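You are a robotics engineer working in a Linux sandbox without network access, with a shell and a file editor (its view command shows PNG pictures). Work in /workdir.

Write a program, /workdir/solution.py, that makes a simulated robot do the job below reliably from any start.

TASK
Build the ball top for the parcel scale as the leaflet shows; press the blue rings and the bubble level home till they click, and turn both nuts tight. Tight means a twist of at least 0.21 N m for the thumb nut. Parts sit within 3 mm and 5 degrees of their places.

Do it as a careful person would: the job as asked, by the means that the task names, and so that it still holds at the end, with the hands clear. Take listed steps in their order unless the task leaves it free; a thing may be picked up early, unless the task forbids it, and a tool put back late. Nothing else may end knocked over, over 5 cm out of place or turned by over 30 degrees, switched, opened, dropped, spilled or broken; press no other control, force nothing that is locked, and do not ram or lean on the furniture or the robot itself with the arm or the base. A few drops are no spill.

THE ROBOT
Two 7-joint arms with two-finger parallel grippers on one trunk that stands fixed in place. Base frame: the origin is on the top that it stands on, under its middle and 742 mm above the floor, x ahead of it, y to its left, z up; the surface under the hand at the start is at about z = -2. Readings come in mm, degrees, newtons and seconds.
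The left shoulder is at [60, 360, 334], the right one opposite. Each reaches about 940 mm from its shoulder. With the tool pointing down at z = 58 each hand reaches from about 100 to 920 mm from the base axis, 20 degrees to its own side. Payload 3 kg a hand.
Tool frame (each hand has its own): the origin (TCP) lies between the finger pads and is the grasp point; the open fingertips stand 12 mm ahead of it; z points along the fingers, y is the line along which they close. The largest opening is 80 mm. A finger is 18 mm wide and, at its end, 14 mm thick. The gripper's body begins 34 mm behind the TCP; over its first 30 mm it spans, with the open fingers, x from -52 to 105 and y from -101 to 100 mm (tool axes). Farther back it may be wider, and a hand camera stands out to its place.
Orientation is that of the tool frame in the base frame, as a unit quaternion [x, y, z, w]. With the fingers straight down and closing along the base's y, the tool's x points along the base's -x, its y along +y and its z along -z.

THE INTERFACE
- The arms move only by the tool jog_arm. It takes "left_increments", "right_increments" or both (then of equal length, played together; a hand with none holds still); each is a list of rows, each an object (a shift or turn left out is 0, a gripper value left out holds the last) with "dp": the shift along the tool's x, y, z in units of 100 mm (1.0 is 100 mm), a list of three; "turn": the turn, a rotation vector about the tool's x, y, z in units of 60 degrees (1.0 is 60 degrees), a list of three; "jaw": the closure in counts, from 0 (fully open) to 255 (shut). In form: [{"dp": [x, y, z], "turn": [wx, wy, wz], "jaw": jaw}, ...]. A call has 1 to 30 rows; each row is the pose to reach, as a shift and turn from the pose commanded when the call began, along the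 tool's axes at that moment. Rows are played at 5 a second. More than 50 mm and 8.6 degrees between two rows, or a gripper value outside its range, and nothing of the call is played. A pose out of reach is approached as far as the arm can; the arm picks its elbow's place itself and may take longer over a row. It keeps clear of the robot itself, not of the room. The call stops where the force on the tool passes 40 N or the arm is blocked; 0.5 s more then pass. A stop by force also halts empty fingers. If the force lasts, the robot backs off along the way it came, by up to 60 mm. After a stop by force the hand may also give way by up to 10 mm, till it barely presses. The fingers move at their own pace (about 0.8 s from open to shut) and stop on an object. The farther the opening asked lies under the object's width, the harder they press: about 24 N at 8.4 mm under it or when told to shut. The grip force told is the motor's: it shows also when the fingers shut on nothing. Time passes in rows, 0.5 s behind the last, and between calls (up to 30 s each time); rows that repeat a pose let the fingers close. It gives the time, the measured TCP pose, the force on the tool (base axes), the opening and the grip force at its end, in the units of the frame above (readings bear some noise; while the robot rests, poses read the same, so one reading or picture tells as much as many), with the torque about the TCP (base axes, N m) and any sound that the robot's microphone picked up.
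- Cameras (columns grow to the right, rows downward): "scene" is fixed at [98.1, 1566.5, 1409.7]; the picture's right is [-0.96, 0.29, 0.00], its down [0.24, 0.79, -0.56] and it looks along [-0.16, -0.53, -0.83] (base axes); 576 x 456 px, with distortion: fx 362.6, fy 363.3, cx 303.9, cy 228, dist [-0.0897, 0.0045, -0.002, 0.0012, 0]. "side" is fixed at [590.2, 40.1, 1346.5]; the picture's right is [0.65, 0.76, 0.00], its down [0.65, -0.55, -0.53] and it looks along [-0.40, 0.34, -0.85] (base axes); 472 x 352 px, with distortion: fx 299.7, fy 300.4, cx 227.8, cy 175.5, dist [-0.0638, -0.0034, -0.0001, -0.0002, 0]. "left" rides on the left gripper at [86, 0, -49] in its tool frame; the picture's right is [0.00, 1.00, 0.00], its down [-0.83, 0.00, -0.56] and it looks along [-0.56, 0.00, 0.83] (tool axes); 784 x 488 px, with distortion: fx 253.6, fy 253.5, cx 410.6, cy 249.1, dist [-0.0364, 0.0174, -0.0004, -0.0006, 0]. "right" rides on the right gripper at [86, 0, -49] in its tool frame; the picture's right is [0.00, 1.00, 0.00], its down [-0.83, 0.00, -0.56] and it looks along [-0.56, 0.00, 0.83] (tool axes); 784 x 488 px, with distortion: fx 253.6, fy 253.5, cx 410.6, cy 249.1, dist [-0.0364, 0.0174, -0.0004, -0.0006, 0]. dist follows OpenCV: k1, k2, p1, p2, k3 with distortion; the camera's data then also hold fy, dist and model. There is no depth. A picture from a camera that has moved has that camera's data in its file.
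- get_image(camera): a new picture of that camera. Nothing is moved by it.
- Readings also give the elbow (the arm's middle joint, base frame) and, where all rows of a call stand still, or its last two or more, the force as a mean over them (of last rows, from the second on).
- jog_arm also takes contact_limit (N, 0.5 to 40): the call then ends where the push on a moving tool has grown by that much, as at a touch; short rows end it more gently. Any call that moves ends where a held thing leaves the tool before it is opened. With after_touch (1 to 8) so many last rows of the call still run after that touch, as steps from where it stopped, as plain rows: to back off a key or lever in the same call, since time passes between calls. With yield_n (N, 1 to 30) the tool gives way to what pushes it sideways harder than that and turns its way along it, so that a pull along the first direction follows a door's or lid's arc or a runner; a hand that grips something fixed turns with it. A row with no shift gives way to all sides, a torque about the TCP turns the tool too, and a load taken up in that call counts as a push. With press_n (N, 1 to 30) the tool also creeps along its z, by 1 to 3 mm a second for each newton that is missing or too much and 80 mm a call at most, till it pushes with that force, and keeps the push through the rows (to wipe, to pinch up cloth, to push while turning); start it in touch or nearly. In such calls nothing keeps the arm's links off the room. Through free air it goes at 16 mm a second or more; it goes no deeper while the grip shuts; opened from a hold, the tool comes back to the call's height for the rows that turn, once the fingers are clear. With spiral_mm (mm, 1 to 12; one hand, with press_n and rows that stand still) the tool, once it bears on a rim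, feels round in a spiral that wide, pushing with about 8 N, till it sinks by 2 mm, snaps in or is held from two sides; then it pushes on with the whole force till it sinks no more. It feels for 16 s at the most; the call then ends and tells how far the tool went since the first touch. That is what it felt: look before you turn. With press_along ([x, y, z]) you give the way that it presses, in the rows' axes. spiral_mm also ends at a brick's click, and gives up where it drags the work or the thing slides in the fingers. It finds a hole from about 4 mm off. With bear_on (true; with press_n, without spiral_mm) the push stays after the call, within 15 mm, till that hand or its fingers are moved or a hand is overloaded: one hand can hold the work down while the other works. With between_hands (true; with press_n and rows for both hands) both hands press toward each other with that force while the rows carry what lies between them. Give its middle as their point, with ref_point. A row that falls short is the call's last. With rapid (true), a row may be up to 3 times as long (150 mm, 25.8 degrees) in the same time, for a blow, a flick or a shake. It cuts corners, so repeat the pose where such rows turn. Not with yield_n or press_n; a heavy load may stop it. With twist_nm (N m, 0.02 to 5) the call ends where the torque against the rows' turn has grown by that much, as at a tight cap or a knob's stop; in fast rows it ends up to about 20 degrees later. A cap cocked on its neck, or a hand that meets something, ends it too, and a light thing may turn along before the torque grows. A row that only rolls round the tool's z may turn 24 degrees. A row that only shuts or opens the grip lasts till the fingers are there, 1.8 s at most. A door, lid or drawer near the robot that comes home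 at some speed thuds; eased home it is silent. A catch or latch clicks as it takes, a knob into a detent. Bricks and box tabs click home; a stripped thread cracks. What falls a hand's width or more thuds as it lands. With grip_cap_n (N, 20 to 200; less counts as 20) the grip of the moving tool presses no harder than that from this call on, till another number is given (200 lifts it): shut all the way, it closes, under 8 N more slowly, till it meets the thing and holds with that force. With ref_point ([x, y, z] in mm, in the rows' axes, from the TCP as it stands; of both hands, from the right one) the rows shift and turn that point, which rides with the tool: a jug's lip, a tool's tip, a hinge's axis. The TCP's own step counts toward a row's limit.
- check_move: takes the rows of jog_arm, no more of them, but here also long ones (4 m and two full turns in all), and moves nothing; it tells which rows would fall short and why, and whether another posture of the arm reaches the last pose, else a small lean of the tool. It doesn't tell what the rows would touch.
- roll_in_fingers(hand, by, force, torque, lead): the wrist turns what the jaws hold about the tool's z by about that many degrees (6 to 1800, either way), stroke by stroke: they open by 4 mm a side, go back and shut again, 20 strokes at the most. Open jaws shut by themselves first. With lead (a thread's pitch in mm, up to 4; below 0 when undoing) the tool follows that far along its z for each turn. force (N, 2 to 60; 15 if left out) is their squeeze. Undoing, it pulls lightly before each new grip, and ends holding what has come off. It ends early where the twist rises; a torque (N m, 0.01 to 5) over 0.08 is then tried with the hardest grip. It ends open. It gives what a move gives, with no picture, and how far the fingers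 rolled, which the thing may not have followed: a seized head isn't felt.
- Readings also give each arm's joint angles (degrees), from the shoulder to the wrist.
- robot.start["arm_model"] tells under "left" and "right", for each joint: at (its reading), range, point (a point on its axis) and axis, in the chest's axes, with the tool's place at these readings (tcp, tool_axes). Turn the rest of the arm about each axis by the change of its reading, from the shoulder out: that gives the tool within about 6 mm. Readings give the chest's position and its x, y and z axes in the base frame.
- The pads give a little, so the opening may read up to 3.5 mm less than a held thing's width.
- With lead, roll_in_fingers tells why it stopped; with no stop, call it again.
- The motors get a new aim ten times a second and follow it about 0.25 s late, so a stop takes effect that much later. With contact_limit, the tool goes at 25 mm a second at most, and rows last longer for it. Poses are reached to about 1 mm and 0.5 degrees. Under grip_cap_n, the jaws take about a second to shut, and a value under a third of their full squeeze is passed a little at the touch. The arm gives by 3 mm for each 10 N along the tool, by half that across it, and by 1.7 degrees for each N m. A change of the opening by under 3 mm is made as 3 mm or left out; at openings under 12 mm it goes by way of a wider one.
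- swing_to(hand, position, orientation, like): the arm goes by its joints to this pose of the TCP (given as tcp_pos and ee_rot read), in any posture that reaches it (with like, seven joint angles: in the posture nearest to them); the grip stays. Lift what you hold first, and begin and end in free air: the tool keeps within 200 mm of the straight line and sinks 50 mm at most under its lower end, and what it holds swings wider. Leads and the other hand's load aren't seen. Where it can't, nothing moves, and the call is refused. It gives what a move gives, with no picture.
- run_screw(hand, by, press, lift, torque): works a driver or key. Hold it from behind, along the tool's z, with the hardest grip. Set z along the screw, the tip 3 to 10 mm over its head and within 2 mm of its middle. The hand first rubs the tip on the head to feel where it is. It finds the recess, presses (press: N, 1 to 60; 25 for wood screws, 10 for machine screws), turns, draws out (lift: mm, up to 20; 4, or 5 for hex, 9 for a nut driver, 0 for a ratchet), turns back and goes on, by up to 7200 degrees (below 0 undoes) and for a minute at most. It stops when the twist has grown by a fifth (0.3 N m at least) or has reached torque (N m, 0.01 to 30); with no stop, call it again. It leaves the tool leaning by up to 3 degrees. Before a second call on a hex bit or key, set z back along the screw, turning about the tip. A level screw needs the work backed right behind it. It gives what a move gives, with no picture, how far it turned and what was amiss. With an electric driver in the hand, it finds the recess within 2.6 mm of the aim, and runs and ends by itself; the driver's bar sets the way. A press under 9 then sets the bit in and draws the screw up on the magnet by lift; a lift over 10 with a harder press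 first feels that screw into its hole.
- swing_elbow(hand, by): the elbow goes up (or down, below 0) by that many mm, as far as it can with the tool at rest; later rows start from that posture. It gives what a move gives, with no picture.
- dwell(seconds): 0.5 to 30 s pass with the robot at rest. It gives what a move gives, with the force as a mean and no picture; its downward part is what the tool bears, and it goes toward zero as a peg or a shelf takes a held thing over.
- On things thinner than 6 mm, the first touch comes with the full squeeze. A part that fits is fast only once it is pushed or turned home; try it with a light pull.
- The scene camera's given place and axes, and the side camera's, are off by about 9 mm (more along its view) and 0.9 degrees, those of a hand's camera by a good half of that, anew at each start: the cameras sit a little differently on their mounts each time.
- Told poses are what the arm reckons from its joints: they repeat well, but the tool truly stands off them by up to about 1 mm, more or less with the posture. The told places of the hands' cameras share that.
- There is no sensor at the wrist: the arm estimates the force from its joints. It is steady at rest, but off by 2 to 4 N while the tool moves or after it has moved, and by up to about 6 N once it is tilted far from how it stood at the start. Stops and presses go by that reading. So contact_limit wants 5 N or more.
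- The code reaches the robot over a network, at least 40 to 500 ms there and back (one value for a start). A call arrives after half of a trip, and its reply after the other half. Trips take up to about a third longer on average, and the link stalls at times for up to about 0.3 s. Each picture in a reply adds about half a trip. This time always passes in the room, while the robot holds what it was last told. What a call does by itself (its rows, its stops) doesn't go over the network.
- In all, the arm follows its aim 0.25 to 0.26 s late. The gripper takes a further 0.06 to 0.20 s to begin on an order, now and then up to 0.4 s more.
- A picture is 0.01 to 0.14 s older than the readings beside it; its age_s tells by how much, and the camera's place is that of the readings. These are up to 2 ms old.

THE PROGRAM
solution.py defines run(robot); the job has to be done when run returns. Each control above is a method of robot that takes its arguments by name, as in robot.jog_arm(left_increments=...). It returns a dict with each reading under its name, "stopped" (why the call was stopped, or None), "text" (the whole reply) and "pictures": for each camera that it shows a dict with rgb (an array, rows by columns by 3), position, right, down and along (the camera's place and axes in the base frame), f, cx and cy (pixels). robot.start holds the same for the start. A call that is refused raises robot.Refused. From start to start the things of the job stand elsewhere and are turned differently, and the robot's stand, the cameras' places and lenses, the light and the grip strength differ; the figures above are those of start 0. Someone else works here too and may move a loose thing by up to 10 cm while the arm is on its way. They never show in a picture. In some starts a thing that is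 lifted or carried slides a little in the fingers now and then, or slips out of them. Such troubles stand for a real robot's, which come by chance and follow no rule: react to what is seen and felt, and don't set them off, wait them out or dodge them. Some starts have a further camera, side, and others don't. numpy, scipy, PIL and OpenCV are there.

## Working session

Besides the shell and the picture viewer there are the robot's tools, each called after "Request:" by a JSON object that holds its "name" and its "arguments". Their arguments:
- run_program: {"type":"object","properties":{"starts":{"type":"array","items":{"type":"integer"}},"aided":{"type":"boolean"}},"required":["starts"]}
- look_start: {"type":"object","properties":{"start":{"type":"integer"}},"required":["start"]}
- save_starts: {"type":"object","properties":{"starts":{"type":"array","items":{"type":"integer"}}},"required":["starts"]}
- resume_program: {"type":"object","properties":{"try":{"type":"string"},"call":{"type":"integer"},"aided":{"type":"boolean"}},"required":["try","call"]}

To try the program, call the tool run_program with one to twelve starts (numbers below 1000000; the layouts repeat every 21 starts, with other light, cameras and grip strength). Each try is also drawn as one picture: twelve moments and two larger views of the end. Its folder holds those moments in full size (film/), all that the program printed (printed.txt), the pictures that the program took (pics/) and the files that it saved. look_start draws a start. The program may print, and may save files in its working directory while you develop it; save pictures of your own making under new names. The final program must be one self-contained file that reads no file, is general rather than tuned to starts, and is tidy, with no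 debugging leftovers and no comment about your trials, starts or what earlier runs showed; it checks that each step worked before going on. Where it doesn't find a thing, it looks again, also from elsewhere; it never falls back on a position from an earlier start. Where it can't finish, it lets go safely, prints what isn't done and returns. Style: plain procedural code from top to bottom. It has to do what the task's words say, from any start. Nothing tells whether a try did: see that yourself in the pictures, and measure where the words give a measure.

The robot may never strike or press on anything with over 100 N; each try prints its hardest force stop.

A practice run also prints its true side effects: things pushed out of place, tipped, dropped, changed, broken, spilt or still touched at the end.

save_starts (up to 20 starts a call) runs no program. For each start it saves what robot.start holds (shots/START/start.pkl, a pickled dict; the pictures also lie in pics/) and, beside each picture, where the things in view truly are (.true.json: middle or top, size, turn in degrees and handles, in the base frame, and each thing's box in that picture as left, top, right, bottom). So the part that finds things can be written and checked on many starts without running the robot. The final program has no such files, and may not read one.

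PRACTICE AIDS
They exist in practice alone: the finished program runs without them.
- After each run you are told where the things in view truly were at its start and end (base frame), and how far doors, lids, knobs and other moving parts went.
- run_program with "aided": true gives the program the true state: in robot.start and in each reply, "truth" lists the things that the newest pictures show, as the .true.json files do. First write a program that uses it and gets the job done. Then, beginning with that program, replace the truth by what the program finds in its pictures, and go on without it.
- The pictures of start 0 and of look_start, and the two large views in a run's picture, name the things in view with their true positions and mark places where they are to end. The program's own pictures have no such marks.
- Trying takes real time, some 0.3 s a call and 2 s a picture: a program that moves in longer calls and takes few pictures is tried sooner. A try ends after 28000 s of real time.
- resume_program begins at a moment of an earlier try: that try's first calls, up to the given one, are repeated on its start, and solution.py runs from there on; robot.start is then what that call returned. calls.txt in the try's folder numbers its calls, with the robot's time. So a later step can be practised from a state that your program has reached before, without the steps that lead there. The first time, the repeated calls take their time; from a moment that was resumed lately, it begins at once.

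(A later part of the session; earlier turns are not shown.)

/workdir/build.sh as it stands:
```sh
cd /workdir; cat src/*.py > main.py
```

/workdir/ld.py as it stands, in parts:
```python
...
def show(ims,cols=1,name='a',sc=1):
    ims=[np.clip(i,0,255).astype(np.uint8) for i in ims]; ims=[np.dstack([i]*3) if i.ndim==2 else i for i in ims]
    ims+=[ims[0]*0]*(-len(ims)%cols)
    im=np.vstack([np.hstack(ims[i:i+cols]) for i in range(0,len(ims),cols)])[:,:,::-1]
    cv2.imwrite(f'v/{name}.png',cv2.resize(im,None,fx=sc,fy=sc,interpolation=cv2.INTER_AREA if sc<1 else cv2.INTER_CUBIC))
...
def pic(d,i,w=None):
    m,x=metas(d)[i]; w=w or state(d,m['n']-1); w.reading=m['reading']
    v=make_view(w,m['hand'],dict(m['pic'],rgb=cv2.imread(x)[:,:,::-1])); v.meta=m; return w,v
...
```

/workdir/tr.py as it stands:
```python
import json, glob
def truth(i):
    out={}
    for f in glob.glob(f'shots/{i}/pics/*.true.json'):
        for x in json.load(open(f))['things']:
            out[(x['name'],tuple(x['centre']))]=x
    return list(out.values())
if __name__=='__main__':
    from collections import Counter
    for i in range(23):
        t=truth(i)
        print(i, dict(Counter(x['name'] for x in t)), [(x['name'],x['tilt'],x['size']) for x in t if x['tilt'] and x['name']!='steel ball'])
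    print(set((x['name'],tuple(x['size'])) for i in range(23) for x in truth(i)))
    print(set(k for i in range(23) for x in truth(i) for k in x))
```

```bash
cd /workdir && cat src/80_place.py src/90_run.py; cat sol_dev.py log.py sim.py lg.sh ld.py
```

```text
# ---------------------------------------------------------------- setting in

def see_held(w, hold, view):
    """Measures anew how the part lies in the fingers, where it may have slid or tilted, and masks it in the picture."""
    expected, best, best_fit = held_pose(hold, view.tool), None, 0.2
    shifts = shift_grid(8, 0.5, 8) @ turn([0, 0, expected[3]]).T
    for tilt in (0,) if hold.kind == "ball" else (0, 4, -4, 9, -9, 15, -15, 22, -22, 30, -30):
        pose = expected + [0, 0, 0, 0, tilt]
        pose[:3] += (pose_axes(expected) - pose_axes(pose)) @ UP * (KINDS[hold.kind].grip - 6)
        pose, fit = likeliest_shift(hold.kind, [view], pose, shifts, 3)
        if fit - 0.04 * (tilt != 0) > best_fit:
            best, best_fit = pose, fit - 0.04 * (tilt != 0)
    if best is not None:
        spread = (2, 1, 2, 0.3 if hold.kind == "bar" else 0.01, 0.5 if best[4] == expected[4] else 3)
        pose = fit_part(hold.kind, [view], best, spread, (3, 2))[0]
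        w.robot.note("   held", hold.kind, round(best_fit, 2), (pose - expected)[:3] @ pose_axes(expected), (pose - expected)[3:])
        vars(hold).update(vars(make_hold(hold.kind, hold.hand, pose, view.tool)))
        note_load(w, hold)
    corners = project(view, view.tool[0] + w.load[hold.hand] @ view.tool[1].T).clip(-2000, 3000)
    cv2.fillConvexPoly(view.clear, cv2.convexHull(np.rint(corners).astype(np.int32)), 0)


def track_platter(w, views):
    """Measures the platter's pose anew, also if someone has moved it; gives how far it has moved, or None."""
    pose, share = fit_platter(w, views, w.platter, (3, 3, 1, 2, 0.001))
    w.robot.note("   platter", round(share, 2), pose[:4] - w.platter[:4])
    if share < 0.55:
        pose = spot_platter(w, views[0], 0.6, 3)
        if pose is None:
            return None
    moved = np.abs(pose[:4] - w.platter[:4]).max()
    w.platter, w.bench = pose, pose[2] - PLATTER_TOP
    if moved > 3:
        note_obstacles(w)
    return moved


def bring_over(w, hold, spot):
    """Carries a part to just above its spot and lines it up by eye; tells whether that worked."""
    hand, entry = hold.hand, KINDS[hold.kind].entry
    for _ in range(3):
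        plan, upright = plan_setting(w, hold, spot), hold.axes[:, 2]
        if not plan or not swing(w, hand, plan.joints):
            return False
        for go, height in ((move, 18), (steer, 10), (steer, 4)):
            if height > 4:
                view = take_picture(w, hand)
                see_held(w, hold, view)
                moved = track_platter(w, [view])
                if moved is None:
                    return False
                if moved > 8 or upright @ hold.axes[:, 2] < 0.995:
                    break
            place, axes = tool_for(hold, on_platter(w, spot, entry + height), w.platter[3] + plan.yaw)
            if not go(w, hand, place, axes, speed=3 * height + 10) or not holding(w, hold):
                return False
        else:
            w.robot.note("   off", (held_pose(hold, pose_of(w, hand))[:3] - on_platter(w, spot, entry)) @ pose_axes(held_pose(hold, pose_of(w, hand))))
            return True
    return False


def press(w, hand, force, **options):
    play(w, hand, [{}] * 8, press_n=force, press_along=(-UP @ w.aim[hand][1]).tolist(), **options)


def lower(w, hold, lowest):
    """Lowers a held part, on past passing touches, till its base is that low or it rests; gives how low it got."""
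    for _ in range(4):
        before = base_height(w, hold)
        if before < lowest + 1 or feel_down(w, hold.hand, before - lowest) or base_height(w, hold) > before - 1.5:
            break
    w.robot.note("   base", round(base_height(w, hold), 1))
    return base_height(w, hold)


def insert(w, hold):
    """Lowers a lined-up part into its place, feeling for the way in if it catches; tells whether it went in."""
    lowest = release_height(hold)
    inside = max(KINDS[hold.kind].entry - 4.5, lowest + 2)
    if lower(w, hold, lowest) > inside and holding(w, hold):
        press(w, hold.hand, 6, spiral_mm=3)
        if hold.kind == "nut":
            return "it sank" in w.reading["text"]
        lower(w, hold, lowest)
    return holding(w, hold) and base_height(w, hold) < inside


def press_home(w, hand, kind, spot):
    """Presses on a ring or the level with the fingertips; tells whether it clicked."""
    axes = tool_axes(heading(-w.aim[hand][1][:, 0]))
    top = on_platter(w, spot, KINDS[kind].seat + KINDS[kind].height + FINGERTIP)
    move(w, hand, top + 16 * UP, axes, speed=60)
    set_opening(w, hand, 25 if kind == "ring" else 0)
    steer(w, hand, top + 8 * UP, axes, speed=30)
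    feel_down(w, hand, 12, speed=8)
    for force in (20, 30):
        if not w.clicked:
            press(w, hand, force)
    w.robot.note("   fingertips", w.clicked, pose_of(w, hand)[0] - top)
    move(w, hand, top + HOVER * UP, axes, speed=100)
    return w.clicked


def roll_room(w, hand):
    """How far the tool can roll about its axis from here, backward and forward."""
    (place, axes), room = w.aim[hand], []
    for way in (-1, 1):
        joints, angle = joints_of(w, hand), 0
        while angle < 360:
            rolled = axes @ turn([0, 0, way * (angle + 10)])
            joints, reached = solve_joints(hand, joints, place, rolled, 4)
            spare = np.minimum(joints - JOINT_RANGE[0], JOINT_RANGE[1] - joints)[0]
            if (not reached or (spare < [3, 3, 3, 2, 3, 3, 20]).any()
                    or arm_gap(w, hand, joints, joints_of(w, OTHER[hand])) < -15
                    or hand_room(w, place[None], rolled[None], hand_outline(NUT_OPENING)[FINGER_POINTS:]) < 3):
                break
            angle += 10
        room.append(angle)
    return room


def roll(w, hand, angle, step=22.0, sink=0.0, **options):
    """Rolls the tool about its axis, clockwise from above, by a step a row."""
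    count = min(int(abs(angle) / step) + 1, 30)
    return play(w, hand, [{"dp": [0, 0, sink * k / count / 100], "turn": [0, 0, angle * k / count / 60]}
                          for k in range(1, count + 1)], **options)


def start_thread(w, hold, angle):
    """Turns a nut about its own axis, however it lies in the fingers, with a light push."""
    turns = np.linspace(0, -angle * hold.axes[:, 2], int(angle / 8) + 2)[1:]
    shifts = [hold.offset - turn(vector) @ hold.offset - hold.axes[:, 2] for vector in turns]
    play(w, hold.hand, [{"dp": (shift / 100).tolist(), "turn": (vector / 60).tolist()}
                        for shift, vector in zip(shifts, turns)], twist_nm=0.4)


def stroke(w, hand, angle, step, limit):
    """Grips the nut, turns it and lets go; tells whether it resisted with the limit or let the fingers slip."""
    grip(w, hand)
    roll(w, hand, angle, step, twist_nm=limit)
    resisted, loaded = "torque grew" in w.reading["text"], w.reading[hand + "_moment"][2]
    set_opening(w, hand, NUT_OPENING)
    w.robot.note("   stroke", angle, resisted, round(loaded - w.reading[hand + "_moment"][2], 2))
    return resisted or abs(loaded - w.reading[hand + "_moment"][2]) > 1.2 * TIGHT


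def tighten(w, hold):
    """Runs a nut down its stud stroke by stroke till it is tight; tells whether it is."""
    hand, start = hold.hand, held_pose(hold, pose_of(w, hold.hand))[:3] + KINDS["nut"].grip * UP
    turned = min(roll_room(w, hand)[1], 160)
    start_thread(w, hold, turned)
    set_opening(w, hand, NUT_OPENING)
    while turned < 11 * 360:
        move(w, hand, start - min(turned / 360 + 1, 6.5) * UP, tool_axes(heading(-w.aim[hand][1][:, 0])))
        roll(w, hand, -(roll_room(w, hand)[0] // 30 * 30))
        angle = max(roll_room(w, hand)[1], 20)
        if stroke(w, hand, angle, 22, 1.4 * TIGHT) and turned > 3.5 * 360:
            roll(w, hand, -min(roll_room(w, hand)[0], 60))
            if stroke(w, hand, 30, 3, 1.7 * TIGHT):
                return True
        turned += angle
    return False


def in_place(w, kind, spot, views):
    """Whether the pictures show a part of that kind on its spot."""
    pose = seat_pose(w, kind, spot)
    if kind in ("ball", "ring"):
        score = 2 * part_score(w, kind, views, make_chart(pose, 30, 1.25), pose[2])[20:29, 20:29].max()
    else:
        score = likeliest_shift(kind, views, pose, shift_grid(2, 2, 0), 3)[1]
    w.robot.note("   check", kind, spot, round(score, 2))
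    return score > 0.42


def set_in(w, hold, spot):
    """Puts a held part in its place, makes it fast and lets go; tells whether that felt and looks right."""
    hand, kind, w.clicked = hold.hand, KINDS[hold.kind], False
    if not bring_over(w, hold, spot):
        return False
    if not insert(w, hold):
        shift_by(w, hand, (kind.entry + HOVER - base_height(w, hold)) * UP, speed=50)
        return False
    w.robot.note("   in", (held_pose(hold, pose_of(w, hand))[:3] - on_platter(w, spot, 0)) @ pose_axes(held_pose(hold, pose_of(w, hand))))
    if hold.kind in CLICKING and not w.clicked:
        press(w, hand, 26)
    fast = hold.kind != "nut" or tighten(w, hold)
    let_go(w, hand, kind.width + 9, kind.entry + HOVER - base_height(w, hold))
    view = take_picture(w, hand)
    track_platter(w, [view])
    there = in_place(w, hold.kind, spot, [view])
    if hold.kind in CLICKING:
        return w.clicked or there and press_home(w, hand, hold.kind, spot)
    return there and fast


# ---------------------------------------------------------------- the job

def new_world(robot):
    w = SimpleNamespace(robot=robot, reading=robot.start, bench=-4.0, random=np.random.default_rng(0),
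                        mount={hand: np.zeros(6) for hand in SIDE}, load={hand: np.zeros((0, 3)) for hand in SIDE},
                        clicked=False, built=[], parts=[], rejects=[], tall=np.zeros(MAP_SHAPE, np.float32))
    w.aim = {hand: pose_of(w, hand) for hand in SIDE}
    return w


def take_stock(w):
    """Surveys the bench, and takes the platter and the parts out of the room's map, since they will move."""
    list_parts(w, survey(w), w.platter, 540)
    points = map_points()
    w.front = min(pose[:2] @ w.wall[0] for pose in [w.platter] + [part.pose for part in w.parts])
    covered = np.any([platter_footprint(w, points, 10)] + [footprint(p.kind, p.pose, points, 8) for p in w.parts], 0)
    w.room[((w.room < 3.5) | covered) & (w.tall == 0) & (w.room < WALL_HEIGHT)] = 0
    count, labels = cv2.connectedComponents(np.uint8(w.room > 0))
    sizes = np.bincount(labels[grow(np.uint8(covered), 9) == 0], minlength=count)
    w.room[(sizes[labels] < 4) & (w.room < 45)] = 0
    note_obstacles(w)


def look_about(w, middle, reach=200.0):
    """Finds the platter and the loose parts round a place anew; gives the pictures."""
    hand, bearing = w.main, heading(middle[:3] - shoulder(w.main))
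    use_hand(w, hand)
    set_opening(w, hand, 80)
    views = [look_at(w, hand, middle, 290, bearing + yaw, slant)
             for yaw, slant in ((0, 4), (-70, 22), (-25, 26), (25, 26), (70, 22))]
    views = list(filter(None, views))
    if views:
        track_platter(w, views)
        list_parts(w, views, middle, reach)
        note_obstacles(w)
    w.robot.note("   looked about", len(views), [(p.kind, *p.pose[:2].round().tolist(), round(float(p.score), 2)) for p in w.parts if np.abs(p.pose[:2] - middle[:2]).max() < reach])
    return views


def choose_part(w, kind, spot):
    """The loose part of a kind that is easiest to get, with its grasp; None if there is none."""
    best = None
    for part in sorted((part for part in w.parts if part.kind == kind), key=lambda part: -part.score):
        grasp = None if best and best.cost < 5 else choose_grasp(w, part, spot)
        if grasp:
            grasp.part, grasp.cost = part, grasp.cost + 6 * part.misses
            best = grasp if not best or grasp.cost < best.cost else best
    return best


def build_step(w, kind, spot):
    for _ in range(6):
        grasp = choose_part(w, kind, spot)
        if not grasp:
            raise Unfinished(f"no {kind} is in sight and in reach")
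        w.robot.note("STEP", kind, spot, grasp.part.pose[:3], grasp.hand, round(grasp.cost, 1), grasp.direct, grasp.opening, "pitch", round(np.degrees(np.arcsin(grasp.axes[2, 0]))))
        hold = pick_up(w, grasp.part, grasp)
        grasp.part.misses += 1
        if hold and grasp.direct and set_in(w, hold, spot):
            return
        if hold and holding(w, hold):
            taker = setting_hand(w, kind, spot) or w.main
            if any(holding(w, hold) and put_down(w, hold, taker) for _ in range(3)):
                if grasp.direct:
                    look_about(w, w.platter)
                continue
            if holding(w, hold):
                raise Unfinished(f"there is no way on with the {kind}")
        w.robot.note("FAILED")
        w.load[grasp.hand] = np.zeros((0, 3))
        look_about(w, pose_of(w, grasp.hand)[0])
    raise Unfinished(f"the {kind} wouldn't go in")


def build(w):
    for kind in KINDS:
        for spot in KINDS[kind].spots:
            if not any(part.kind == kind and part.spot == spot for part in w.built):
                w.robot.save(w)
                build_step(w, kind, spot)
                w.built.append(SimpleNamespace(kind=kind, spot=spot))
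import sys,os; sys.path.insert(0,'/workdir')
from main import *
from log import Log,restore
def run(robot):
    robot=Log(robot); w=new_world(robot)
    if robot.start['time']>5:
        f=open('/workdir/resume.txt').read().strip(); robot.n=int(f.split('state')[-1][:-2])+(robot.start is not robot._r.start); restore(w,f); note_obstacles(w)
    else: take_stock(w)
    try: build(w)
    except Unfinished as e: print('UNFINISHED',e)
"""dev: logging proxy round the robot; saves views with readings"""
import numpy as np, pickle, time
np.set_printoptions(precision=1,suppress=True,linewidth=200)
class Log:
    def __init__(s,robot):
        s._r=robot; s.Refused=robot.Refused; s.start=robot.start
        if 'left_tcp_pos' not in s.start: s.start=robot.dwell(seconds=.5)
        s.last=s.start; s.f=open('log.txt','w'); s.n=0; s.t0=time.time(); s.meta=[]
    def note(s,*a): print(*a,file=s.f,flush=True)
    def save(s,w):
        import zlib
        d={k:v for k,v in w.__dict__.items() if k not in('robot','hand_maps','arm_map')}; d['reading']={k:v for k,v in w.reading.items() if k!='pictures'}
        open(f'state{s.n}.z','wb').write(zlib.compress(pickle.dumps(d),1)); s.note('saved',s.n)
    def __getattr__(s,name):
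        def call(**kw):
            s.n+=1
            h=kw.get('hand') or kw.get('camera') or ('left' if 'left_increments' in kw else 'right')
            try: r=getattr(s._r,name)(**kw)
            except s.Refused as e: s.n-=1; s.note(s.n,name,h,'REFUSED',e,np.array(kw.get('position',0)),np.array(kw.get('like',0))); raise
            if name=='get_image':
                p=r['pictures'][h]
                s.meta.append(dict(n=s.n,hand=h,pic={k:v for k,v in p.items() if k!='rgb'},reading={k:v for k,v in s.last.items() if k.startswith(('left_','right_'))},truth=r.get('truth')))
                pickle.dump(s.meta,open('meta.pkl','wb')); s.note(s.n,'pic',len(s.meta)-1,h)
            elif h+'_tcp_pos' in r:
                s.last=r
                extra=[l.replace('the commanded pose','cp').replace('the force on the tool','F')[:110] for l in r['text'].split('\n') if not l.startswith(('left_','right_','chest','time','head','left joints','right joints','stops so far'))]
                s.note(s.n,f"{r['time']:.0f}s/{time.time()-s.t0:.0f}",name[:5],h[0],*[f'{k[:5]}={v}' for k,v in kw.items() if isinstance(v,(int,float))],np.array(r[h+'_tcp_pos']),'F',np.array(r[h+'_wrist_force']).round().astype(int),'Mz',r[h+'_moment'][2],'op',r[h+'_opening'],'q',np.round(r[h+'_joint angles']).astype(int),
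                       ('dq %.0f'%np.abs(np.array(kw['like'])-r[h+'_joint angles']).max()) if 'like' in kw else '',*extra)
            return r
        return call
def restore(w,f,keep=('reading',)):
    import zlib
    w.__dict__.update({k:v for k,v in pickle.loads(zlib.decompress(open(f,'rb').read())).items() if k not in keep})
"""dev: kinematic dry run of all the planning on a surveyed room"""
from ld import *
import main,os
class Fake:
    class Refused(Exception): pass
    def __init__(s,w): s.w=w; s.out=[]
    def note(s,*a):
        if a[0]=='STEP': s.out.append(f"{a[1]}{a[3][:2].round().astype(int)}{a[4][0]} c{a[5]:.0f}"+(f" p{a[9]}" if a[9] else '')+' RELAY'*(not a[6])+' n'*int(a[7]<2*KINDS[a[1]].radius+10) if a[5]>6 or a[9] else a[1][0])
        elif a[0][0]!=' ': s.out.append(' '.join(map(str,a)))
    def save(s,w): pass
    def at(s,h,q,**k):
        o,f=link_frames(h,q); return {**s.w.reading,h+'_joint angles':q,h+'_tcp_pos':o[0,6],h+'_ee_rot':Rotation.from_matrix(f[0,6]).as_quat(),'stopped':None,'text':'','heard':'snap',**k}
    def swing_to(s,hand,like,**k): return s.at(hand,np.array(like))
    def jog_arm(s,**k):
        h='left' if 'left_increments' in k else 'right'; q=joints_of(s.w,h); p,a=s.w.aim[h]; op=s.w.reading[h+'_opening']; ok=[True]
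        for r in k[h+'_increments']:
            if 'dp' in r: q,ok=solve_joints(h,q,p+a@np.array(r['dp'])*100,a@turn(np.array(r['turn'])*60),8); q=q[0]
            if 'jaw' in r: op=max(80*(1-r['jaw']/255),s.width if r['jaw']==255 else 0)
        if not ok[0]: s.note('SHORT',q.round())
        return s.at(h,q,**{h+'_opening':op})
def seen(w,part,view): w.robot.width=KINDS[part.kind].width; return part.pose
main.take_picture=lambda w,h:None; main.spot_again=seen; main.see_held=lambda *a:None; main.track_platter=lambda *a:0; main.in_place=lambda *a:True; main.look_about=lambda *a:[]
def tight(w,hold): w.robot.note('roll',sum(roll_room(w,hold.hand))); return True
main.tighten=tight
sw=main.swing
def swing2(w,h,g):
    r=sw(w,h,g)
    if not r: w.robot.note('NOWAY',h,joints_of(w,h).round(),g.round())
    return r
main.swing=swing2
def start(d):
    w,V,hi=world(d); main.survey=lambda w:V; w.robot=Fake(w); take_stock(w); w.aim={h:pose_of(w,h) for h in SIDE}; w.mount['right'][:]=1; w.reading.update(stopped=None,text=''); return w
if __name__=='__main__':
  for d in sys.argv[1:]:
    w=start(d); t=time.time()
    try: build(w); r='OK'
    except Unfinished as e: r=f'UNFINISHED {e} {[(p.kind,p.pose[:2].round()) for p in w.parts if p.kind in str(e)]}'
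    print(d[5:],f'{time.time()-t:.0f}s',', '.join(w.robot.out),r,flush=True)
#!/bin/sh
# lg.sh run [from-pattern]: compact log
sed -n "/${2:-STEP}/,\$p" runs/$1/log.txt | grep -v "^saved" | sed -e 's/ q \[[^]]*\]//' -e 's/np.float64//' -e 's/  */ /g' -e 's/stopped in row \([0-9]*\) ([a-z]* hand):/STOP\1/' -e 's/F changed by as much.*/touch/' -e 's/(the readings are.*//' -e 's/the left tool went since the first touch/went/' -e 's/jog_a //' -e 's/\[ /[/g' -e 's/ \]/]/g'| cut -c1-190
"""dev: load a run's views"""
import pickle,glob,cv2,numpy as np,time,sys
from main import *
from tr import truth
np.set_printoptions(precision=2,suppress=True,linewidth=170)
def load(d,count=None):
    meta=pickle.load(open(d+'/meta.pkl','rb'))[:count]
    f=sorted(glob.glob(d+'/pics/*left.png')+glob.glob(d+'/pics/*right.png'),key=lambda s:int(s.split('/')[-1].split('_')[0])); f=[x for x in f if '/000_' not in x]
    w=new_world(SimpleNamespace(start=meta[0]['reading'])); views=[]
    for m,x in zip(meta,f):
        w.reading=m['reading']; h=m['hand']
        v=make_view(w,h,dict(m['pic'],rgb=cv2.imread(x)[:,:,::-1])); v.meta=m; v.file=x; views.append(v)
    return w,views
def show(ims,cols=1,name='a',sc=1):
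    ims=[np.clip(i,0,255).astype(np.uint8) for i in ims]; ims=[np.dstack([i]*3) if i.ndim==2 else i for i in ims]
    ims+=[ims[0]*0]*(-len(ims)%cols)
    im=np.vstack([np.hstack(ims[i:i+cols]) for i in range(0,len(ims),cols)])[:,:,::-1]
    cv2.imwrite(f'v/{name}.png',cv2.resize(im,None,fx=sc,fy=sc,interpolation=cv2.INTER_AREA if sc<1 else cv2.INTER_CUBIC))
def ready(d):
    w,V=load(d)
    for v in V:
        w.platter=spot_platter(w,v)
        if w.platter is not None: break
    w.platter=fit_platter(w,V,w.platter,(20,20,20,20,.001),calibrate=True)[0]; w.bench=w.platter[2]-30
    return w,V
def hcol(H): return cv2.applyColorMap(np.clip(np.sqrt(np.maximum(H,0))*13,0,255).astype(np.uint8),cv2.COLORMAP_TURBO)[...,::-1]*(H>0)[...,None]
def roomim(w,H=None,step=2,u=(-300,520),v=750):
    H=w.room if H is None else H
    U,Vv=np.meshgrid(np.arange(u[1],u[0],-step),np.arange(v,-v,-step),indexing='ij')
    P=w.platter[:2]+np.stack([U,Vv],-1)@turn([0,0,w.ahead])[:2,:2].T
    im=hcol(H)
    if 0:
        L=np.zeros(MAP_SHAPE,bool); L[cells(w.dbg[1])]=1; im[L&(H<=0)]=70
    return np.ascontiguousarray(im[cells(P)])
def world(d,fresh=False):
    "the state after the survey, cached"
    import os
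    w,V=load(d,34); n=[i for i,v in enumerate(V) if v.told_place[2]<300]; V=V[:n[0]] if n else V; w.reading=V[-1].meta["reading"]
    hi=[v for v in V if v.told_place[2]>450]; low=[v for v in V if v.told_place[2]<=450]; f=d+'/world.pkl'
    if os.path.exists(f) and not fresh:
        s=pickle.load(open(f,'rb')); w.mount['left'][:]=s.pop('m'); w.__dict__.update(s)
        for v in V: mask_robot(v); mask_tall_things(w,v)
    else:
        for v in V:
            w.platter=spot_platter(w,v)
            if w.platter is not None: break
        w.ahead=(w.platter[3]+60)%90-60; w.main='left'
        w.platter=fit_platter(w,hi,w.platter,(20,20,20,20,.001),calibrate=True)[0]; print(d,'high',w.platter,w.mount['left'])
        measure_room(w,V); print('    all',w.platter,w.mount['left'],'tall',w.tall.max())
        pickle.dump(dict(m=w.mount['left'],**{k:getattr(w,k) for k in 'platter ahead main bench room tall wall'.split()}),open(f,'wb'))
    return w,low,hi
def state(d,n=None):
    import zlib
    ns=sorted(int(f.split('state')[-1][:-2]) for f in glob.glob(d+'/state*.z')); k=max(x for x in ns if n is None or x<=n)
    s=pickle.loads(zlib.decompress(open(f'{d}/state{k}.z','rb').read())); w=new_world(SimpleNamespace(start=s['reading'],note=lambda *a:None)); w.__dict__.update(s); return w
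_meta={}
def metas(d):
    if d not in _meta:
        f=sorted(glob.glob(d+'/pics/*left.png')+glob.glob(d+'/pics/*right.png'),key=lambda s:int(s.split('/')[-1].split('_')[0])); f=[x for x in f if '/000_' not in x]
        _meta[d]=list(zip(pickle.load(open(d+'/meta.pkl','rb')),f))
    return _meta[d]
def pic(d,i,w=None):
    m,x=metas(d)[i]; w=w or state(d,m['n']-1); w.reading=m['reading']
    v=make_view(w,m['hand'],dict(m['pic'],rgb=cv2.imread(x)[:,:,::-1])); v.meta=m; return w,v
def overlay(v,pts,sc=1,col=(255,0,0),im=None):
    if im is None: im=cv2.resize(np.clip(v.rgb*(.6+.4*v.clear[...,None]),0,255).astype(np.uint8),None,fx=sc,fy=sc,interpolation=cv2.INTER_CUBIC)
    for p in (project(v,pts)+.5)*sc-.5:
        if abs(p).max()<1e4: cv2.circle(im,tuple(np.rint(p*16).astype(int)),16,col,-1,cv2.LINE_AA,4)
    return im
def events(d):
    "(picture index, kind, spot, following note) for the pictures of the steps"
    L=open(d+'/log.txt').read().split('\n'); kind=None
    for i,l in enumerate(L):
        if l.startswith('STEP'): kind=l.split()[1]; spot=eval(l[l.index('('):l.index(')')+1])
        if ' pic ' in l and kind: yield int(l.split()[2]),kind,spot,(L[i+1].split()+[''])[0]
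```

```bash
cd /workdir && sh build.sh && (timeout 570 python sim.py runs/014_start5 runs/014_start8 runs/021_start1 > s1.txt 2>&1 & timeout 570 python sim.py runs/014_start9 runs/014_start48 runs/021_start2 > s2.txt 2>&1; wait); cat s1.txt s2.txt
```

```text
014_start5 91s cup[309 554]l c4 p-12, cup[416 548]l c5 p-12, cup[572 608]l c5 p-12, c, cup[141 522]l c9 p-12, ball[265  59]l c5 p-12, ball[359  34]l c5 p12, b, ball[438 -25]l c6, ball[551  60]l c7 p-12, ring[386 118]l c6 p-12, ring[172 138]l c8 p-12, ring[ 47 194]r c26 p-24 RELAY, r, ring[372 130]l c6 p-12 UNFINISHED no ring is in sight and in reach [('ring', array([103.,  65.])), ('ring', array([644.,  43.]))]
014_start8 41s c, cup[277 235]l c6 p-12, cup[174 249]r c7, cup[230 396]l c8 p-12 UNFINISHED no cup is in sight and in reach [('cup', array([186., 325.]))]
021_start1 54s c, c, c, c, c, b, b, b, b, b, r, r, ring[280 364]l c7 n, ring[178 458]l c28 p48 RELAY, r, ring[196 298]r c28 p-24 RELAY n, r, l, b, n, roll 320, n, roll 320 OK
014_start9 5s c, c, c, c UNFINISHED no cup is in sight and in reach [('cup', array([875., 579.]))]
014_start48 30s c, c, c, c, c, b, b, b, b, ball[556 139]l c44 p48 RELAY n, b, r, r, r, r, r, l, b, n, roll 310, n, roll 310 OK
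021_start2 35s c, c, c, c, c, b, b, b, b, ball[612 315]l c6 p-12, r, r, r, r, ring[219 410]l c8 p-12, l, b, n, roll 320, nut[529  60]l c14 p12 RELAY, n, roll 310 OK
```

Request:
{"name": "run_program", "arguments": {"starts": [2,3], "aided": true}}

```text
start 2: the program ran to its end; ended at 469 s after 277 calls; force stops 0; side effects: none; picture: runs/022_start2/film.png
truly, at the start (base frame, mm): ball top platter middle [468.0, 410.0, 28.0], turned -123.0 degrees; ball cup middle [598.0, 682.0, 11.0], turned 50.0 degrees; steel ball middle [613.0, 314.0, 7.0], turned -81.0 degrees; ball cup middle [331.0, 621.0, 11.0], turned 155.0 degrees; steel ball middle [389.0, 150.0, 7.0], turned -153.0 degrees; ball cup middle [573.0, 560.0, 11.0], turned 94.0 degrees; steel ball middle [485.0, 16.0, 7.0], turned 86.0 degrees; ball cup middle [402.0, 601.0, 11.0], turned 90.0 degrees; steel ball middle [519.0, 597.0, 7.0], turned -129.0 degrees; ball cup middle [270.0, 517.0, 11.0], turned 61.0 degrees; steel ball middle [482.0, 177.0, 13.0], turned 58.0 degrees; stop bar middle [701.0, 524.0, 8.0], turned -123.0 degrees; retaining ring middle [218.0, 410.0, 0.0], turned -25.0 degrees; retaining ring middle [433.0, 101.0, 0.0], turned 90.0 degrees; retaining ring middle [275.0, 287.0, 0.0], turned 52.0 degrees; retaining ring middle [364.0, 246.0, 0.0], turned -28.0 degrees
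truly, at the end (base frame, mm): ball top platter middle [468.0, 410.0, 28.0], turned -123.0 degrees; ball cup middle [441.0, 332.0, 21.0], turned -31.0 degrees; steel ball middle [469.0, 507.0, 33.0], turned 51.0 degrees; ball cup middle [380.0, 372.0, 21.0], turned -108.0 degrees; steel ball middle [426.0, -30.0, 7.0], turned -65.0 degrees; ball cup middle [469.0, 506.0, 21.0], turned -108.0 degrees; steel ball middle [441.0, 332.0, 33.0], turned 74.0 degrees; ball cup middle [461.0, 415.0, 21.0], turned 36.0 degrees; steel ball middle [528.0, 467.0, 33.0], turned -8.0 degrees; ball cup middle [528.0, 466.0, 21.0], turned -23.0 degrees; steel ball middle [462.0, 415.0, 33.0], turned 64.0 degrees; stop bar middle [701.0, 524.0, 8.0], turned -123.0 degrees; retaining ring middle [218.0, 410.0, 0.0], turned -25.0 degrees; retaining ring middle [398.0, -45.0, 0.0], turned 43.0 degrees; retaining ring middle [275.0, 287.0, 0.0], turned 52.0 degrees; retaining ring middle [364.0, 246.0, 0.0], turned -28.0 degrees
UNFINISHED no ball is in sight and in reach

start 3: the program ran to its end; ended at 330 s after 186 calls; force stops 0; side effects: none; picture: runs/022_start3/film.png
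truly, at the start (base frame, mm): ball top platter middle [287.0, 132.0, 28.0], turned 174.0 degrees; ball cup middle [282.0, 381.0, 11.0], turned 56.0 degrees; steel ball middle [507.0, 145.0, 7.0], turned 13.0 degrees; ball cup middle [279.0, 278.0, 11.0], turned -99.0 degrees; steel ball middle [512.0, 267.0, 7.0], turned -25.0 degrees; ball cup middle [314.0, -53.0, 11.0], turned -22.0 degrees; steel ball middle [296.0, -121.0, 7.0], turned -168.0 degrees; ball cup middle [196.0, 369.0, 11.0], turned 88.0 degrees; steel ball middle [499.0, 6.0, 7.0], turned 95.0 degrees; ball cup middle [378.0, 289.0, 11.0], turned -166.0 degrees; steel ball middle [511.0, 213.0, 7.0], turned 106.0 degrees; stop bar middle [458.0, 291.0, 8.0], turned -96.0 degrees; retaining ring middle [229.0, -69.0, 0.0], turned -20.0 degrees; retaining ring middle [251.0, -6.0, 0.0], turned -92.0 degrees; retaining ring middle [392.0, -100.0, 0.0], turned -15.0 degrees; retaining ring middle [157.0, -174.0, 0.0], turned -31.0 degrees
truly, at the end (base frame, mm): ball top platter middle [287.0, 132.0, 28.0], turned 174.0 degrees; ball cup middle [372.0, 175.0, 21.0], turned 29.0 degrees; steel ball middle [507.0, 145.0, 7.0], turned 13.0 degrees; ball cup middle [289.0, 140.0, 21.0], turned -95.0 degrees; steel ball middle [512.0, 267.0, 7.0], turned -25.0 degrees; ball cup middle [206.0, 121.0, 21.0], turned -86.0 degrees; steel ball middle [296.0, -121.0, 7.0], turned -168.0 degrees; ball cup middle [196.0, 369.0, 11.0], turned 88.0 degrees; steel ball middle [499.0, 6.0, 7.0], turned 95.0 degrees; ball cup middle [365.0, 104.0, 21.0], turned -172.0 degrees; steel ball middle [511.0, 213.0, 7.0], turned 106.0 degrees; stop bar middle [458.0, 291.0, 8.0], turned -96.0 degrees; retaining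 ring middle [229.0, -69.0, 0.0], turned -20.0 degrees; retaining ring middle [251.0, -6.0, 0.0], turned -92.0 degrees; retaining ring middle [392.0, -100.0, 0.0], turned -15.0 degrees; retaining ring middle [157.0, -174.0, 0.0], turned -31.0 degrees
UNFINISHED no cup is in sight and in reach
```

```bash
cd /workdir && sh lg.sh 022_start2 | grep -E "STEP|FAIL|left the|looked|stroke|check|passed|thud|REFUSED" | cut -c1-220; echo; sh lg.sh 022_start2 | tail -42 | cut -c1-150;  echo; sh lg.sh 022_start3 | grep -E "STEP|FAIL|left the|looked|stroke|check|passed|thud|REFUSED" | cut -c1-220
```

```text
STEP cup (-80, 20) [273.7 514.6 -8.] left 3.5 True 50.0 pitch 0
74 swing_to left REFUSED it found no way there; nothing moved [529.7 466.5 99.2] [-12.9 14.2 0.1 141. 0.3 24.8 -5.7]
74 swing_to left REFUSED it found no way there; nothing moved [493.6 530.8 103.3] [-2. 14.1 -27.3 146.1 -74.8 0.7 -84.1]
75 swing_to left REFUSED it found no way there; nothing moved [493.6 530.8 103.3] [-2. 14.1 -27.3 146.1 -74.8 0.7 -84.1]
 check cup (-80, 20) 0.77
STEP cup (80, 20) [598.7 683.1 -6.8] left 0.2 True 50.0 pitch 0
 check cup (80, 20) 0.76
STEP cup (0, -8) [401.6 599.6 -8.] left 0.3 True 50.0 pitch 0
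 check cup (0, -8) 0.76
STEP cup (-80, -52) [573.9 561.2 -6.9] left 0.3 True 50.0 pitch 0
 check cup (-80, -52) 0.76
STEP cup (80, -52) [334.8 619.8 -8.1] left 0.3 True 50.0 pitch 0
 check cup (80, -52) 0.78
STEP ball (-80, 20) [517.8 598.3 -7.1] left 0.2 True 37.0 pitch 0
 check ball (-80, 20) 1.25
STEP ball (80, 20) [389.3 150.1 -7.1] left 0.3 True 37.0 pitch 0
 check ball (80, 20) 0.0
FAILED
 looked about 5 [('ring', 337.0, 482.0, 0.92), ('ring', 366.0, 246.0, 0.89), ('ring', 277.0, 288.0, 0.88), ('nut', 297.0, 173.0, 0.81), ('ball', 610.0, 315.0, 0.97), ('ball', 482.0, 180.0, 0
STEP ball (80, 20) [485.4 16.7 -7.1] left 3.1 True 37.0 pitch 0
 check ball (80, 20) 1.95
STEP ball (0, -8) [482. 179.6 -0.3] left 2.5 True 37.0 pitch 0
 check ball (0, -8) 1.93
STEP ball (-80, -52) [482.6 159.6 -0.3] left 0.9 True 37.0 pitch 0
FAILED
 looked about 5 [('ring', 366.0, 246.0, 0.91), ('ring', 401.0, -38.0, 0.49), ('nut', 296.0, 172.0, 0.83), ('nut', 528.0, 61.0, 0.79), ('ball', 425.0, -27.0, 0.98), ('ball', 610.0, 313.0, 0.9
STEP ball (-80, -52) [610.4 313.5 -6.] left 7.4 True 37.0 pitch 0
 check ball (-80, -52) 1.57

246 424s/395 l [482.8 159.8 97.] F [-1 2 0] Mz -0.14 op 79.8 
247 426s/396 swing l [520.1 142.3 206.8] F [-1 2 -2] Mz -0.23 op 79.8 dq 1
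248 pic 72 left
249 429s/399 swing l [486.2 194.4 228.9] F [0 0 0] Mz -0.11 op 79.8 dq 0
250 pic 73 left
251 432s/401 swing l [447.3 202.8 234.6] F [1 0 0] Mz -0.11 op 79.8 dq 3
252 pic 74 left
253 435s/404 swing l [427. 159.2 234.8] F [2 1 0] Mz -0.07 op 79.8 dq 1
254 pic 75 left
255 437s/406 swing l [458.3 134.9 228.9] F [-1 2 0] Mz -0.13 op 79.8 dq 3
256 pic 76 left
 platter 0.85 [-0.1 0.5 0.3 -0.1]
 looked about 5 [('ring', 366.0, 246.0, 0.91), ('ring', 401.0, -38.0, 0.49), ('nut', 296.0, 172.0, 0.83), ('nut', 528.0, 61.0, 0.79), ('ball', 425.0, 
STEP ball (-80, -52) [610.4 313.5 -6.] left 7.4 True 37.0 pitch 0
257 442s/411 l [458.3 134.9 229.] F [-1 2 0] Mz -0.15 op 37.3 
258 446s/413 swing l [610.9 313.3 94.4] F [0 0 1] Mz -0.22 op 37.3 dq 1
259 pic 77 left
 seen again ball 0.98 0.75 0.78 [5.2 0.4 -0.]
260 448s/415 l [616. 314.4 44.] F [0 0 2] Mz 0.01 op 37.3 
261 449s/416 l [615.7 313.3 36.] F [0 1 2] Mz -0.12 op 37.3 
262 451s/417 l conta=6 [615.8 313.2 14.6] F [-2 1 1] Mz -0.25 op 37.3 
263 453s/418 l [615.7 313.2 14.6] F [-2 1 1] Mz -0.27 op 23.7 
264 455s/420 l [615.2 313.8 94.1] F [0 1 -2] Mz -0.05 op 23.7 
265 458s/423 swing l [469.4 506.6 106.8] F [1 0 -1] Mz -0.09 op 23.7 dq 3
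266 pic 78 left
 held ball 0.59 [-0.4 0.5 0.6] [0. 0.]
 platter 0.76 [-1. 1.8 0.5 0.1]
267 460s/425 l [468.8 509. 75.2] F [0 0 1] Mz -0.11 op 23.7 
268 pic 79 left
 held ball 0.39 [0.4 0.1 -0.3] [-0. -0.]
 platter 0.76 [-0.1 0.3 -0. 0.1]
269 462s/427 l [468.7 508.2 67.] F [0 0 1] Mz -0.13 op 23.7 
270 464s/428 l [469.1 508.3 59.7] F [0 0 1] Mz -0.15 op 23.7 
 off [-0.1 -0.5 2.9]
271 465s/430 l conta=6 [469.4 508.2 50.9] F [0 0 0] Mz -0.03 op 23.7 
 base 36.1
 in [-0.2 -0.8 36.1]
272 467s/431 l [469.3 508.1 51.] F [0 0 1] Mz -0.03 op 32.7 
273 468s/432 l [468.8 508.1 106.6] F [1 2 -1] Mz -0.1 op 32.7 
274 pic 80 left
 platter 0.71 [0.1 -0. -0. -0.]
 check ball (-80, -52) 1.57

STEP cup (-80, 20) [376.9 290.5 -6.] left 0.8 True 50.0 pitch 0
 check cup (-80, 20) 0.67
STEP cup (80, 20) [312.7 -52.2 -6.] left 0.2 True 50.0 pitch 0
92 swing_to left REFUSED it found no way there; nothing moved [206.5 121.9 135.7] [127.2 16.2 -78.2 148.8 -148.4 -31.5 75.9]
93 swing_to left REFUSED it found no way there; nothing moved [206.5 121.9 135.7] [127.2 16.2 -78.2 148.8 -148.4 -31.5 75.9]
 check cup (80, 20) 0.8
STEP cup (0, -8) [278.2 279.4 -5.9] right 6.5 True 50.0 pitch 0
 check cup (0, -8) 0.69
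STEP cup (-80, -52) [280.4 382.2 -5.5] left 6.9 True 50.0 pitch -12
141 swing_to left REFUSED it found no way there; nothing moved [371.8 176.4 101.6] [127.3 15.4 -85.4 164.2 14. 14.2 72.7]
141 swing_to left REFUSED it found no way there; nothing moved [391. 292.1 85.4] [72.3 8.8 -40.6 164.1 76.1 -2.2 12.3]
 looked about 5 [('bar', 457.0, 293.0, 0.83), ('ring', 250.0, -5.0, 0.87), ('cup', 360.0, -13.0, 0.81)]
STEP cup (-80, -52) [359.6 -13.4 -7.] left 0.4 True 50.0 pitch 0
 check cup (-80, -52) 0.78
```

View /workdir/runs/022_start2/film.png

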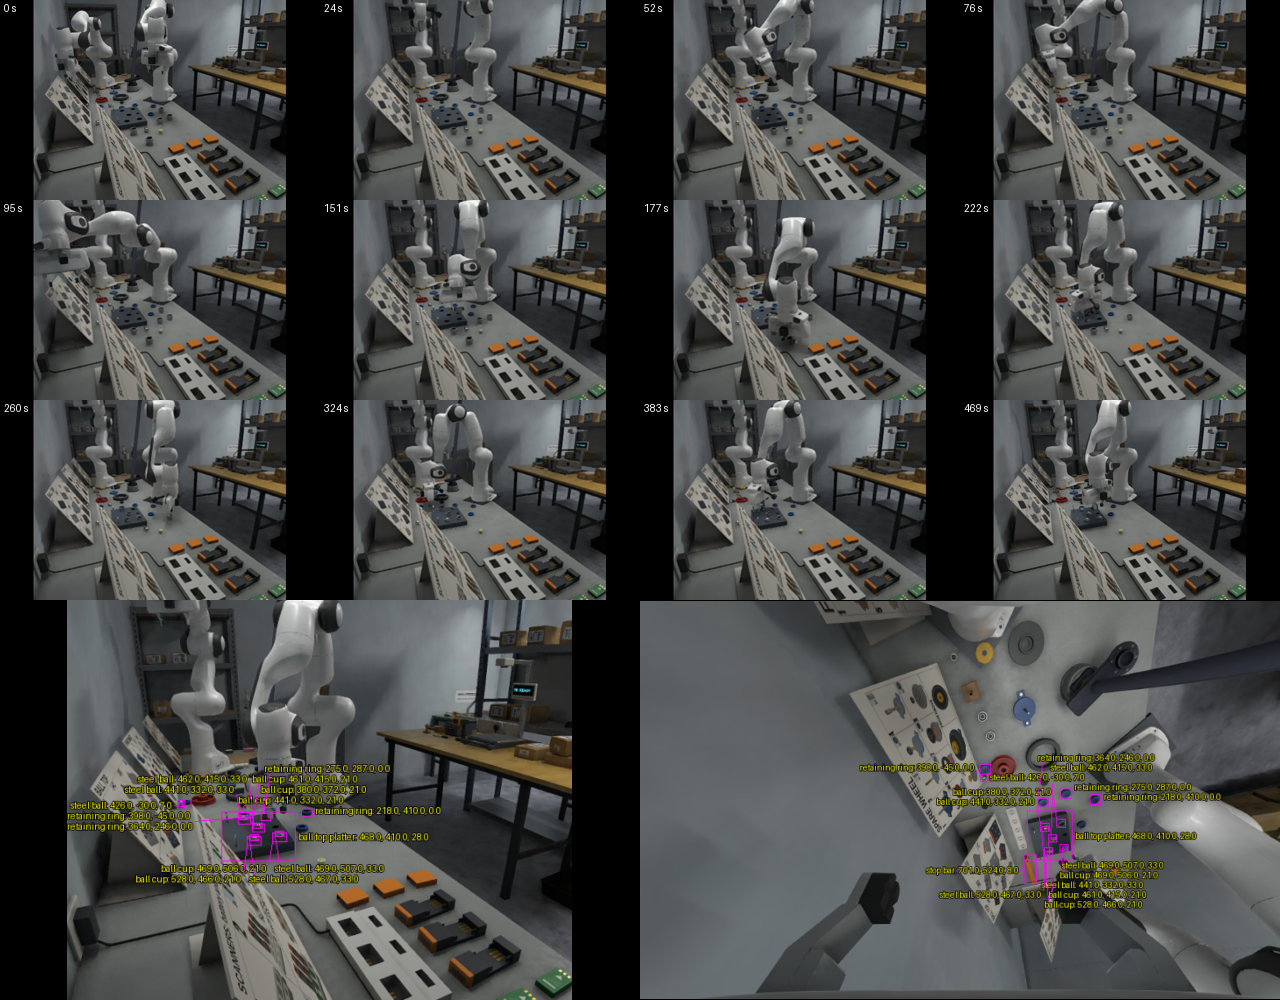

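```bash
cd /workdir && sh lg.sh 022_start2 "STEP ball (80, 20)" | head -32 | cut -c1-170; grep -n "STEP ball (80, 20)" -A12 runs/022_start2/log.txt | head -14 | cut -c1-250
```

```text
STEP ball (80, 20) [389.3 150.1 -7.1] left 0.3 True 37.0 pitch 0
178 318s/308 l [530.5 468.2 99.7] F [0 0 -1] Mz -0.04 op 36.6 
179 320s/309 swing l [389.5 149.6 90.1] F [0 1 0] Mz -0.24 op 36.6 dq 3
180 pic 54 left
 seen again ball 0.26 0.83 0.95 [2.3 -0.3 -0.]
181 322s/311 l [392.1 149.3 43.6] F [-1 1 0] Mz -0.23 op 36.6 
182 324s/312 l [391.3 149.9 34.8] F [-1 0 1] Mz -0.16 op 36.6 
183 326s/314 l conta=6 [391.5 150.7 9.5] F [-1 0 0] Mz -0.17 op 36.6 
184 328s/314 l [391.5 150.8 9.5] F [-1 1 0] Mz -0.17 op 23.7 
185 330s/316 l [391. 150.5 89.1] F [0 1 -1] Mz -0.16 op 23.7 
186 333s/319 swing l [442.9 334.9 102.6] F [-1 0 0] Mz -0.17 op 23.7 dq 3
187 pic 55 left
 held ball 0.47 [1.9 0.8 -0.1] [0. -0.]
 platter 0.78 [0. -2.1 -0.1 -0.1]
188 335s/321 l [441.8 334.1 70.7] F [-1 1 1] Mz -0.18 op 23.7 
189 pic 56 left
 held ball 0.33 [3. -0.7 2.1] [-0. 0.]
 platter 0.8 [-0.1 -0.1 0.3 -0.]
190 336s/323 l [441.2 337.1 60.8] F [0 0 0] Mz -0.24 op 23.7 
191 338s/324 l [441.1 337.2 54.4] F [-1 0 0] Mz -0.09 op 23.7 
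 off [-0.1 -0.1 3.6]
192 339s/325 l conta=6 [441.1 337.5 50.5] F [0 0 0] Mz -0.1 op 23.7 
 base 41.7
 in [-0.3 -0. 41.7]
193 341s/326 l [441. 337.4 50.6] F [0 0 0] Mz -0.1 op 32.7 
194 342s/328 l [440.1 337.1 101.] F [-1 0 -1] Mz 0.01 op 32.7 
195 pic 57 left
 platter 0.84 [-0.2 -0.2 -0.3 -0.]
 check ball (80, 20) 0.0
FAILED
196 344s/330 l [440.4 337. 100.9] F [-1 0 -1] Mz 0.0 op 80.0 
197 347s/331 swing l [481.1 334.7 206.3] F [0 2 -1] Mz 0.1 op 80.0 dq 1
254:STEP ball (80, 20) [389.3 150.1  -7.1] left 0.3 True 37.0 pitch 0
255-178 318s/308 jog_a l [530.5 468.2  99.7] F [ 0  0 -1] Mz -0.04 op 36.6 q [-11  14  -1 141   0  25  -6] 
256-179 320s/309 swing l [389.5 149.6  90.1] F [0 1 0] Mz -0.24 op 36.6 q [ 29   6   3 158  -1  17   4] dq 3
257-180 pic 54 left
258-   seen again ball 0.26 0.83 0.95 [ 2.3 -0.3 -0. ]
259-181 322s/311 jog_a l [392.1 149.3  43.6] F [-1  1  0] Mz -0.23 op 36.6 q [ 30  15   2 156  -3   9   5] 
260-182 324s/312 jog_a l [391.3 149.9  34.8] F [-1  0  1] Mz -0.16 op 36.6 q [ 30  17   2 155  -3   7   5] 
261-183 326s/314 jog_a l conta=6 [391.5 150.7   9.5] F [-1  0  0] Mz -0.17 op 36.6 q [ 30  22   1 154  -4   3   5] 
262-184 328s/314 jog_a l [391.5 150.8   9.5] F [-1  1  0] Mz -0.17 op 23.7 q [ 30  22   1 154  -4   3   5] 
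263-185 330s/316 jog_a l [391.  150.5  89.1] F [ 0  1 -1] Mz -0.16 op 23.7 q [ 28   6   4 158  -1  16   3] 
264-186 333s/319 swing l [442.9 334.9 102.6] F [-1  0  0] Mz -0.17 op 23.7 q [  7   2  -3 159   1  19 -70] dq 3
265-187 pic 55 left
266-   held ball 0.47 [ 1.9  0.8 -0.1] [ 0. -0.]
--
```

```bash
cd /workdir && cat > t20.py <<'E'
from ld import *
d=sys.argv[1]; ims=[]
for i in map(int,sys.argv[2:]):
    w,v=pic(d,i); ims.append(cv2.resize(v.rgb[200:460,280:540],None,fx=1.6,fy=1.6,interpolation=cv2.INTER_CUBIC))
    t=v.meta['truth']
    print(i,v.tool[0],[(x['name'][-4:],x.get('middle')) for x in t if np.linalg.norm(np.array(x['middle'][:2])-v.tool[0][:2])<40] if t else None)
show(ims,min(len(ims),3))
E
python t20.py runs/022_start2 54 55 56 57 78 79
```

```text
Traceback (most recent call last):
  File "/workdir/t20.py", line 6, in <module>
    print(i,v.tool[0],[(x['name'][-4:],x.get('middle')) for x in t if np.linalg.norm(np.array(x['middle'][:2])-v.tool[0][:2])<40] if t else None)
                                                                                              ~^^^^^^^^^^
KeyError: 'middle'
```

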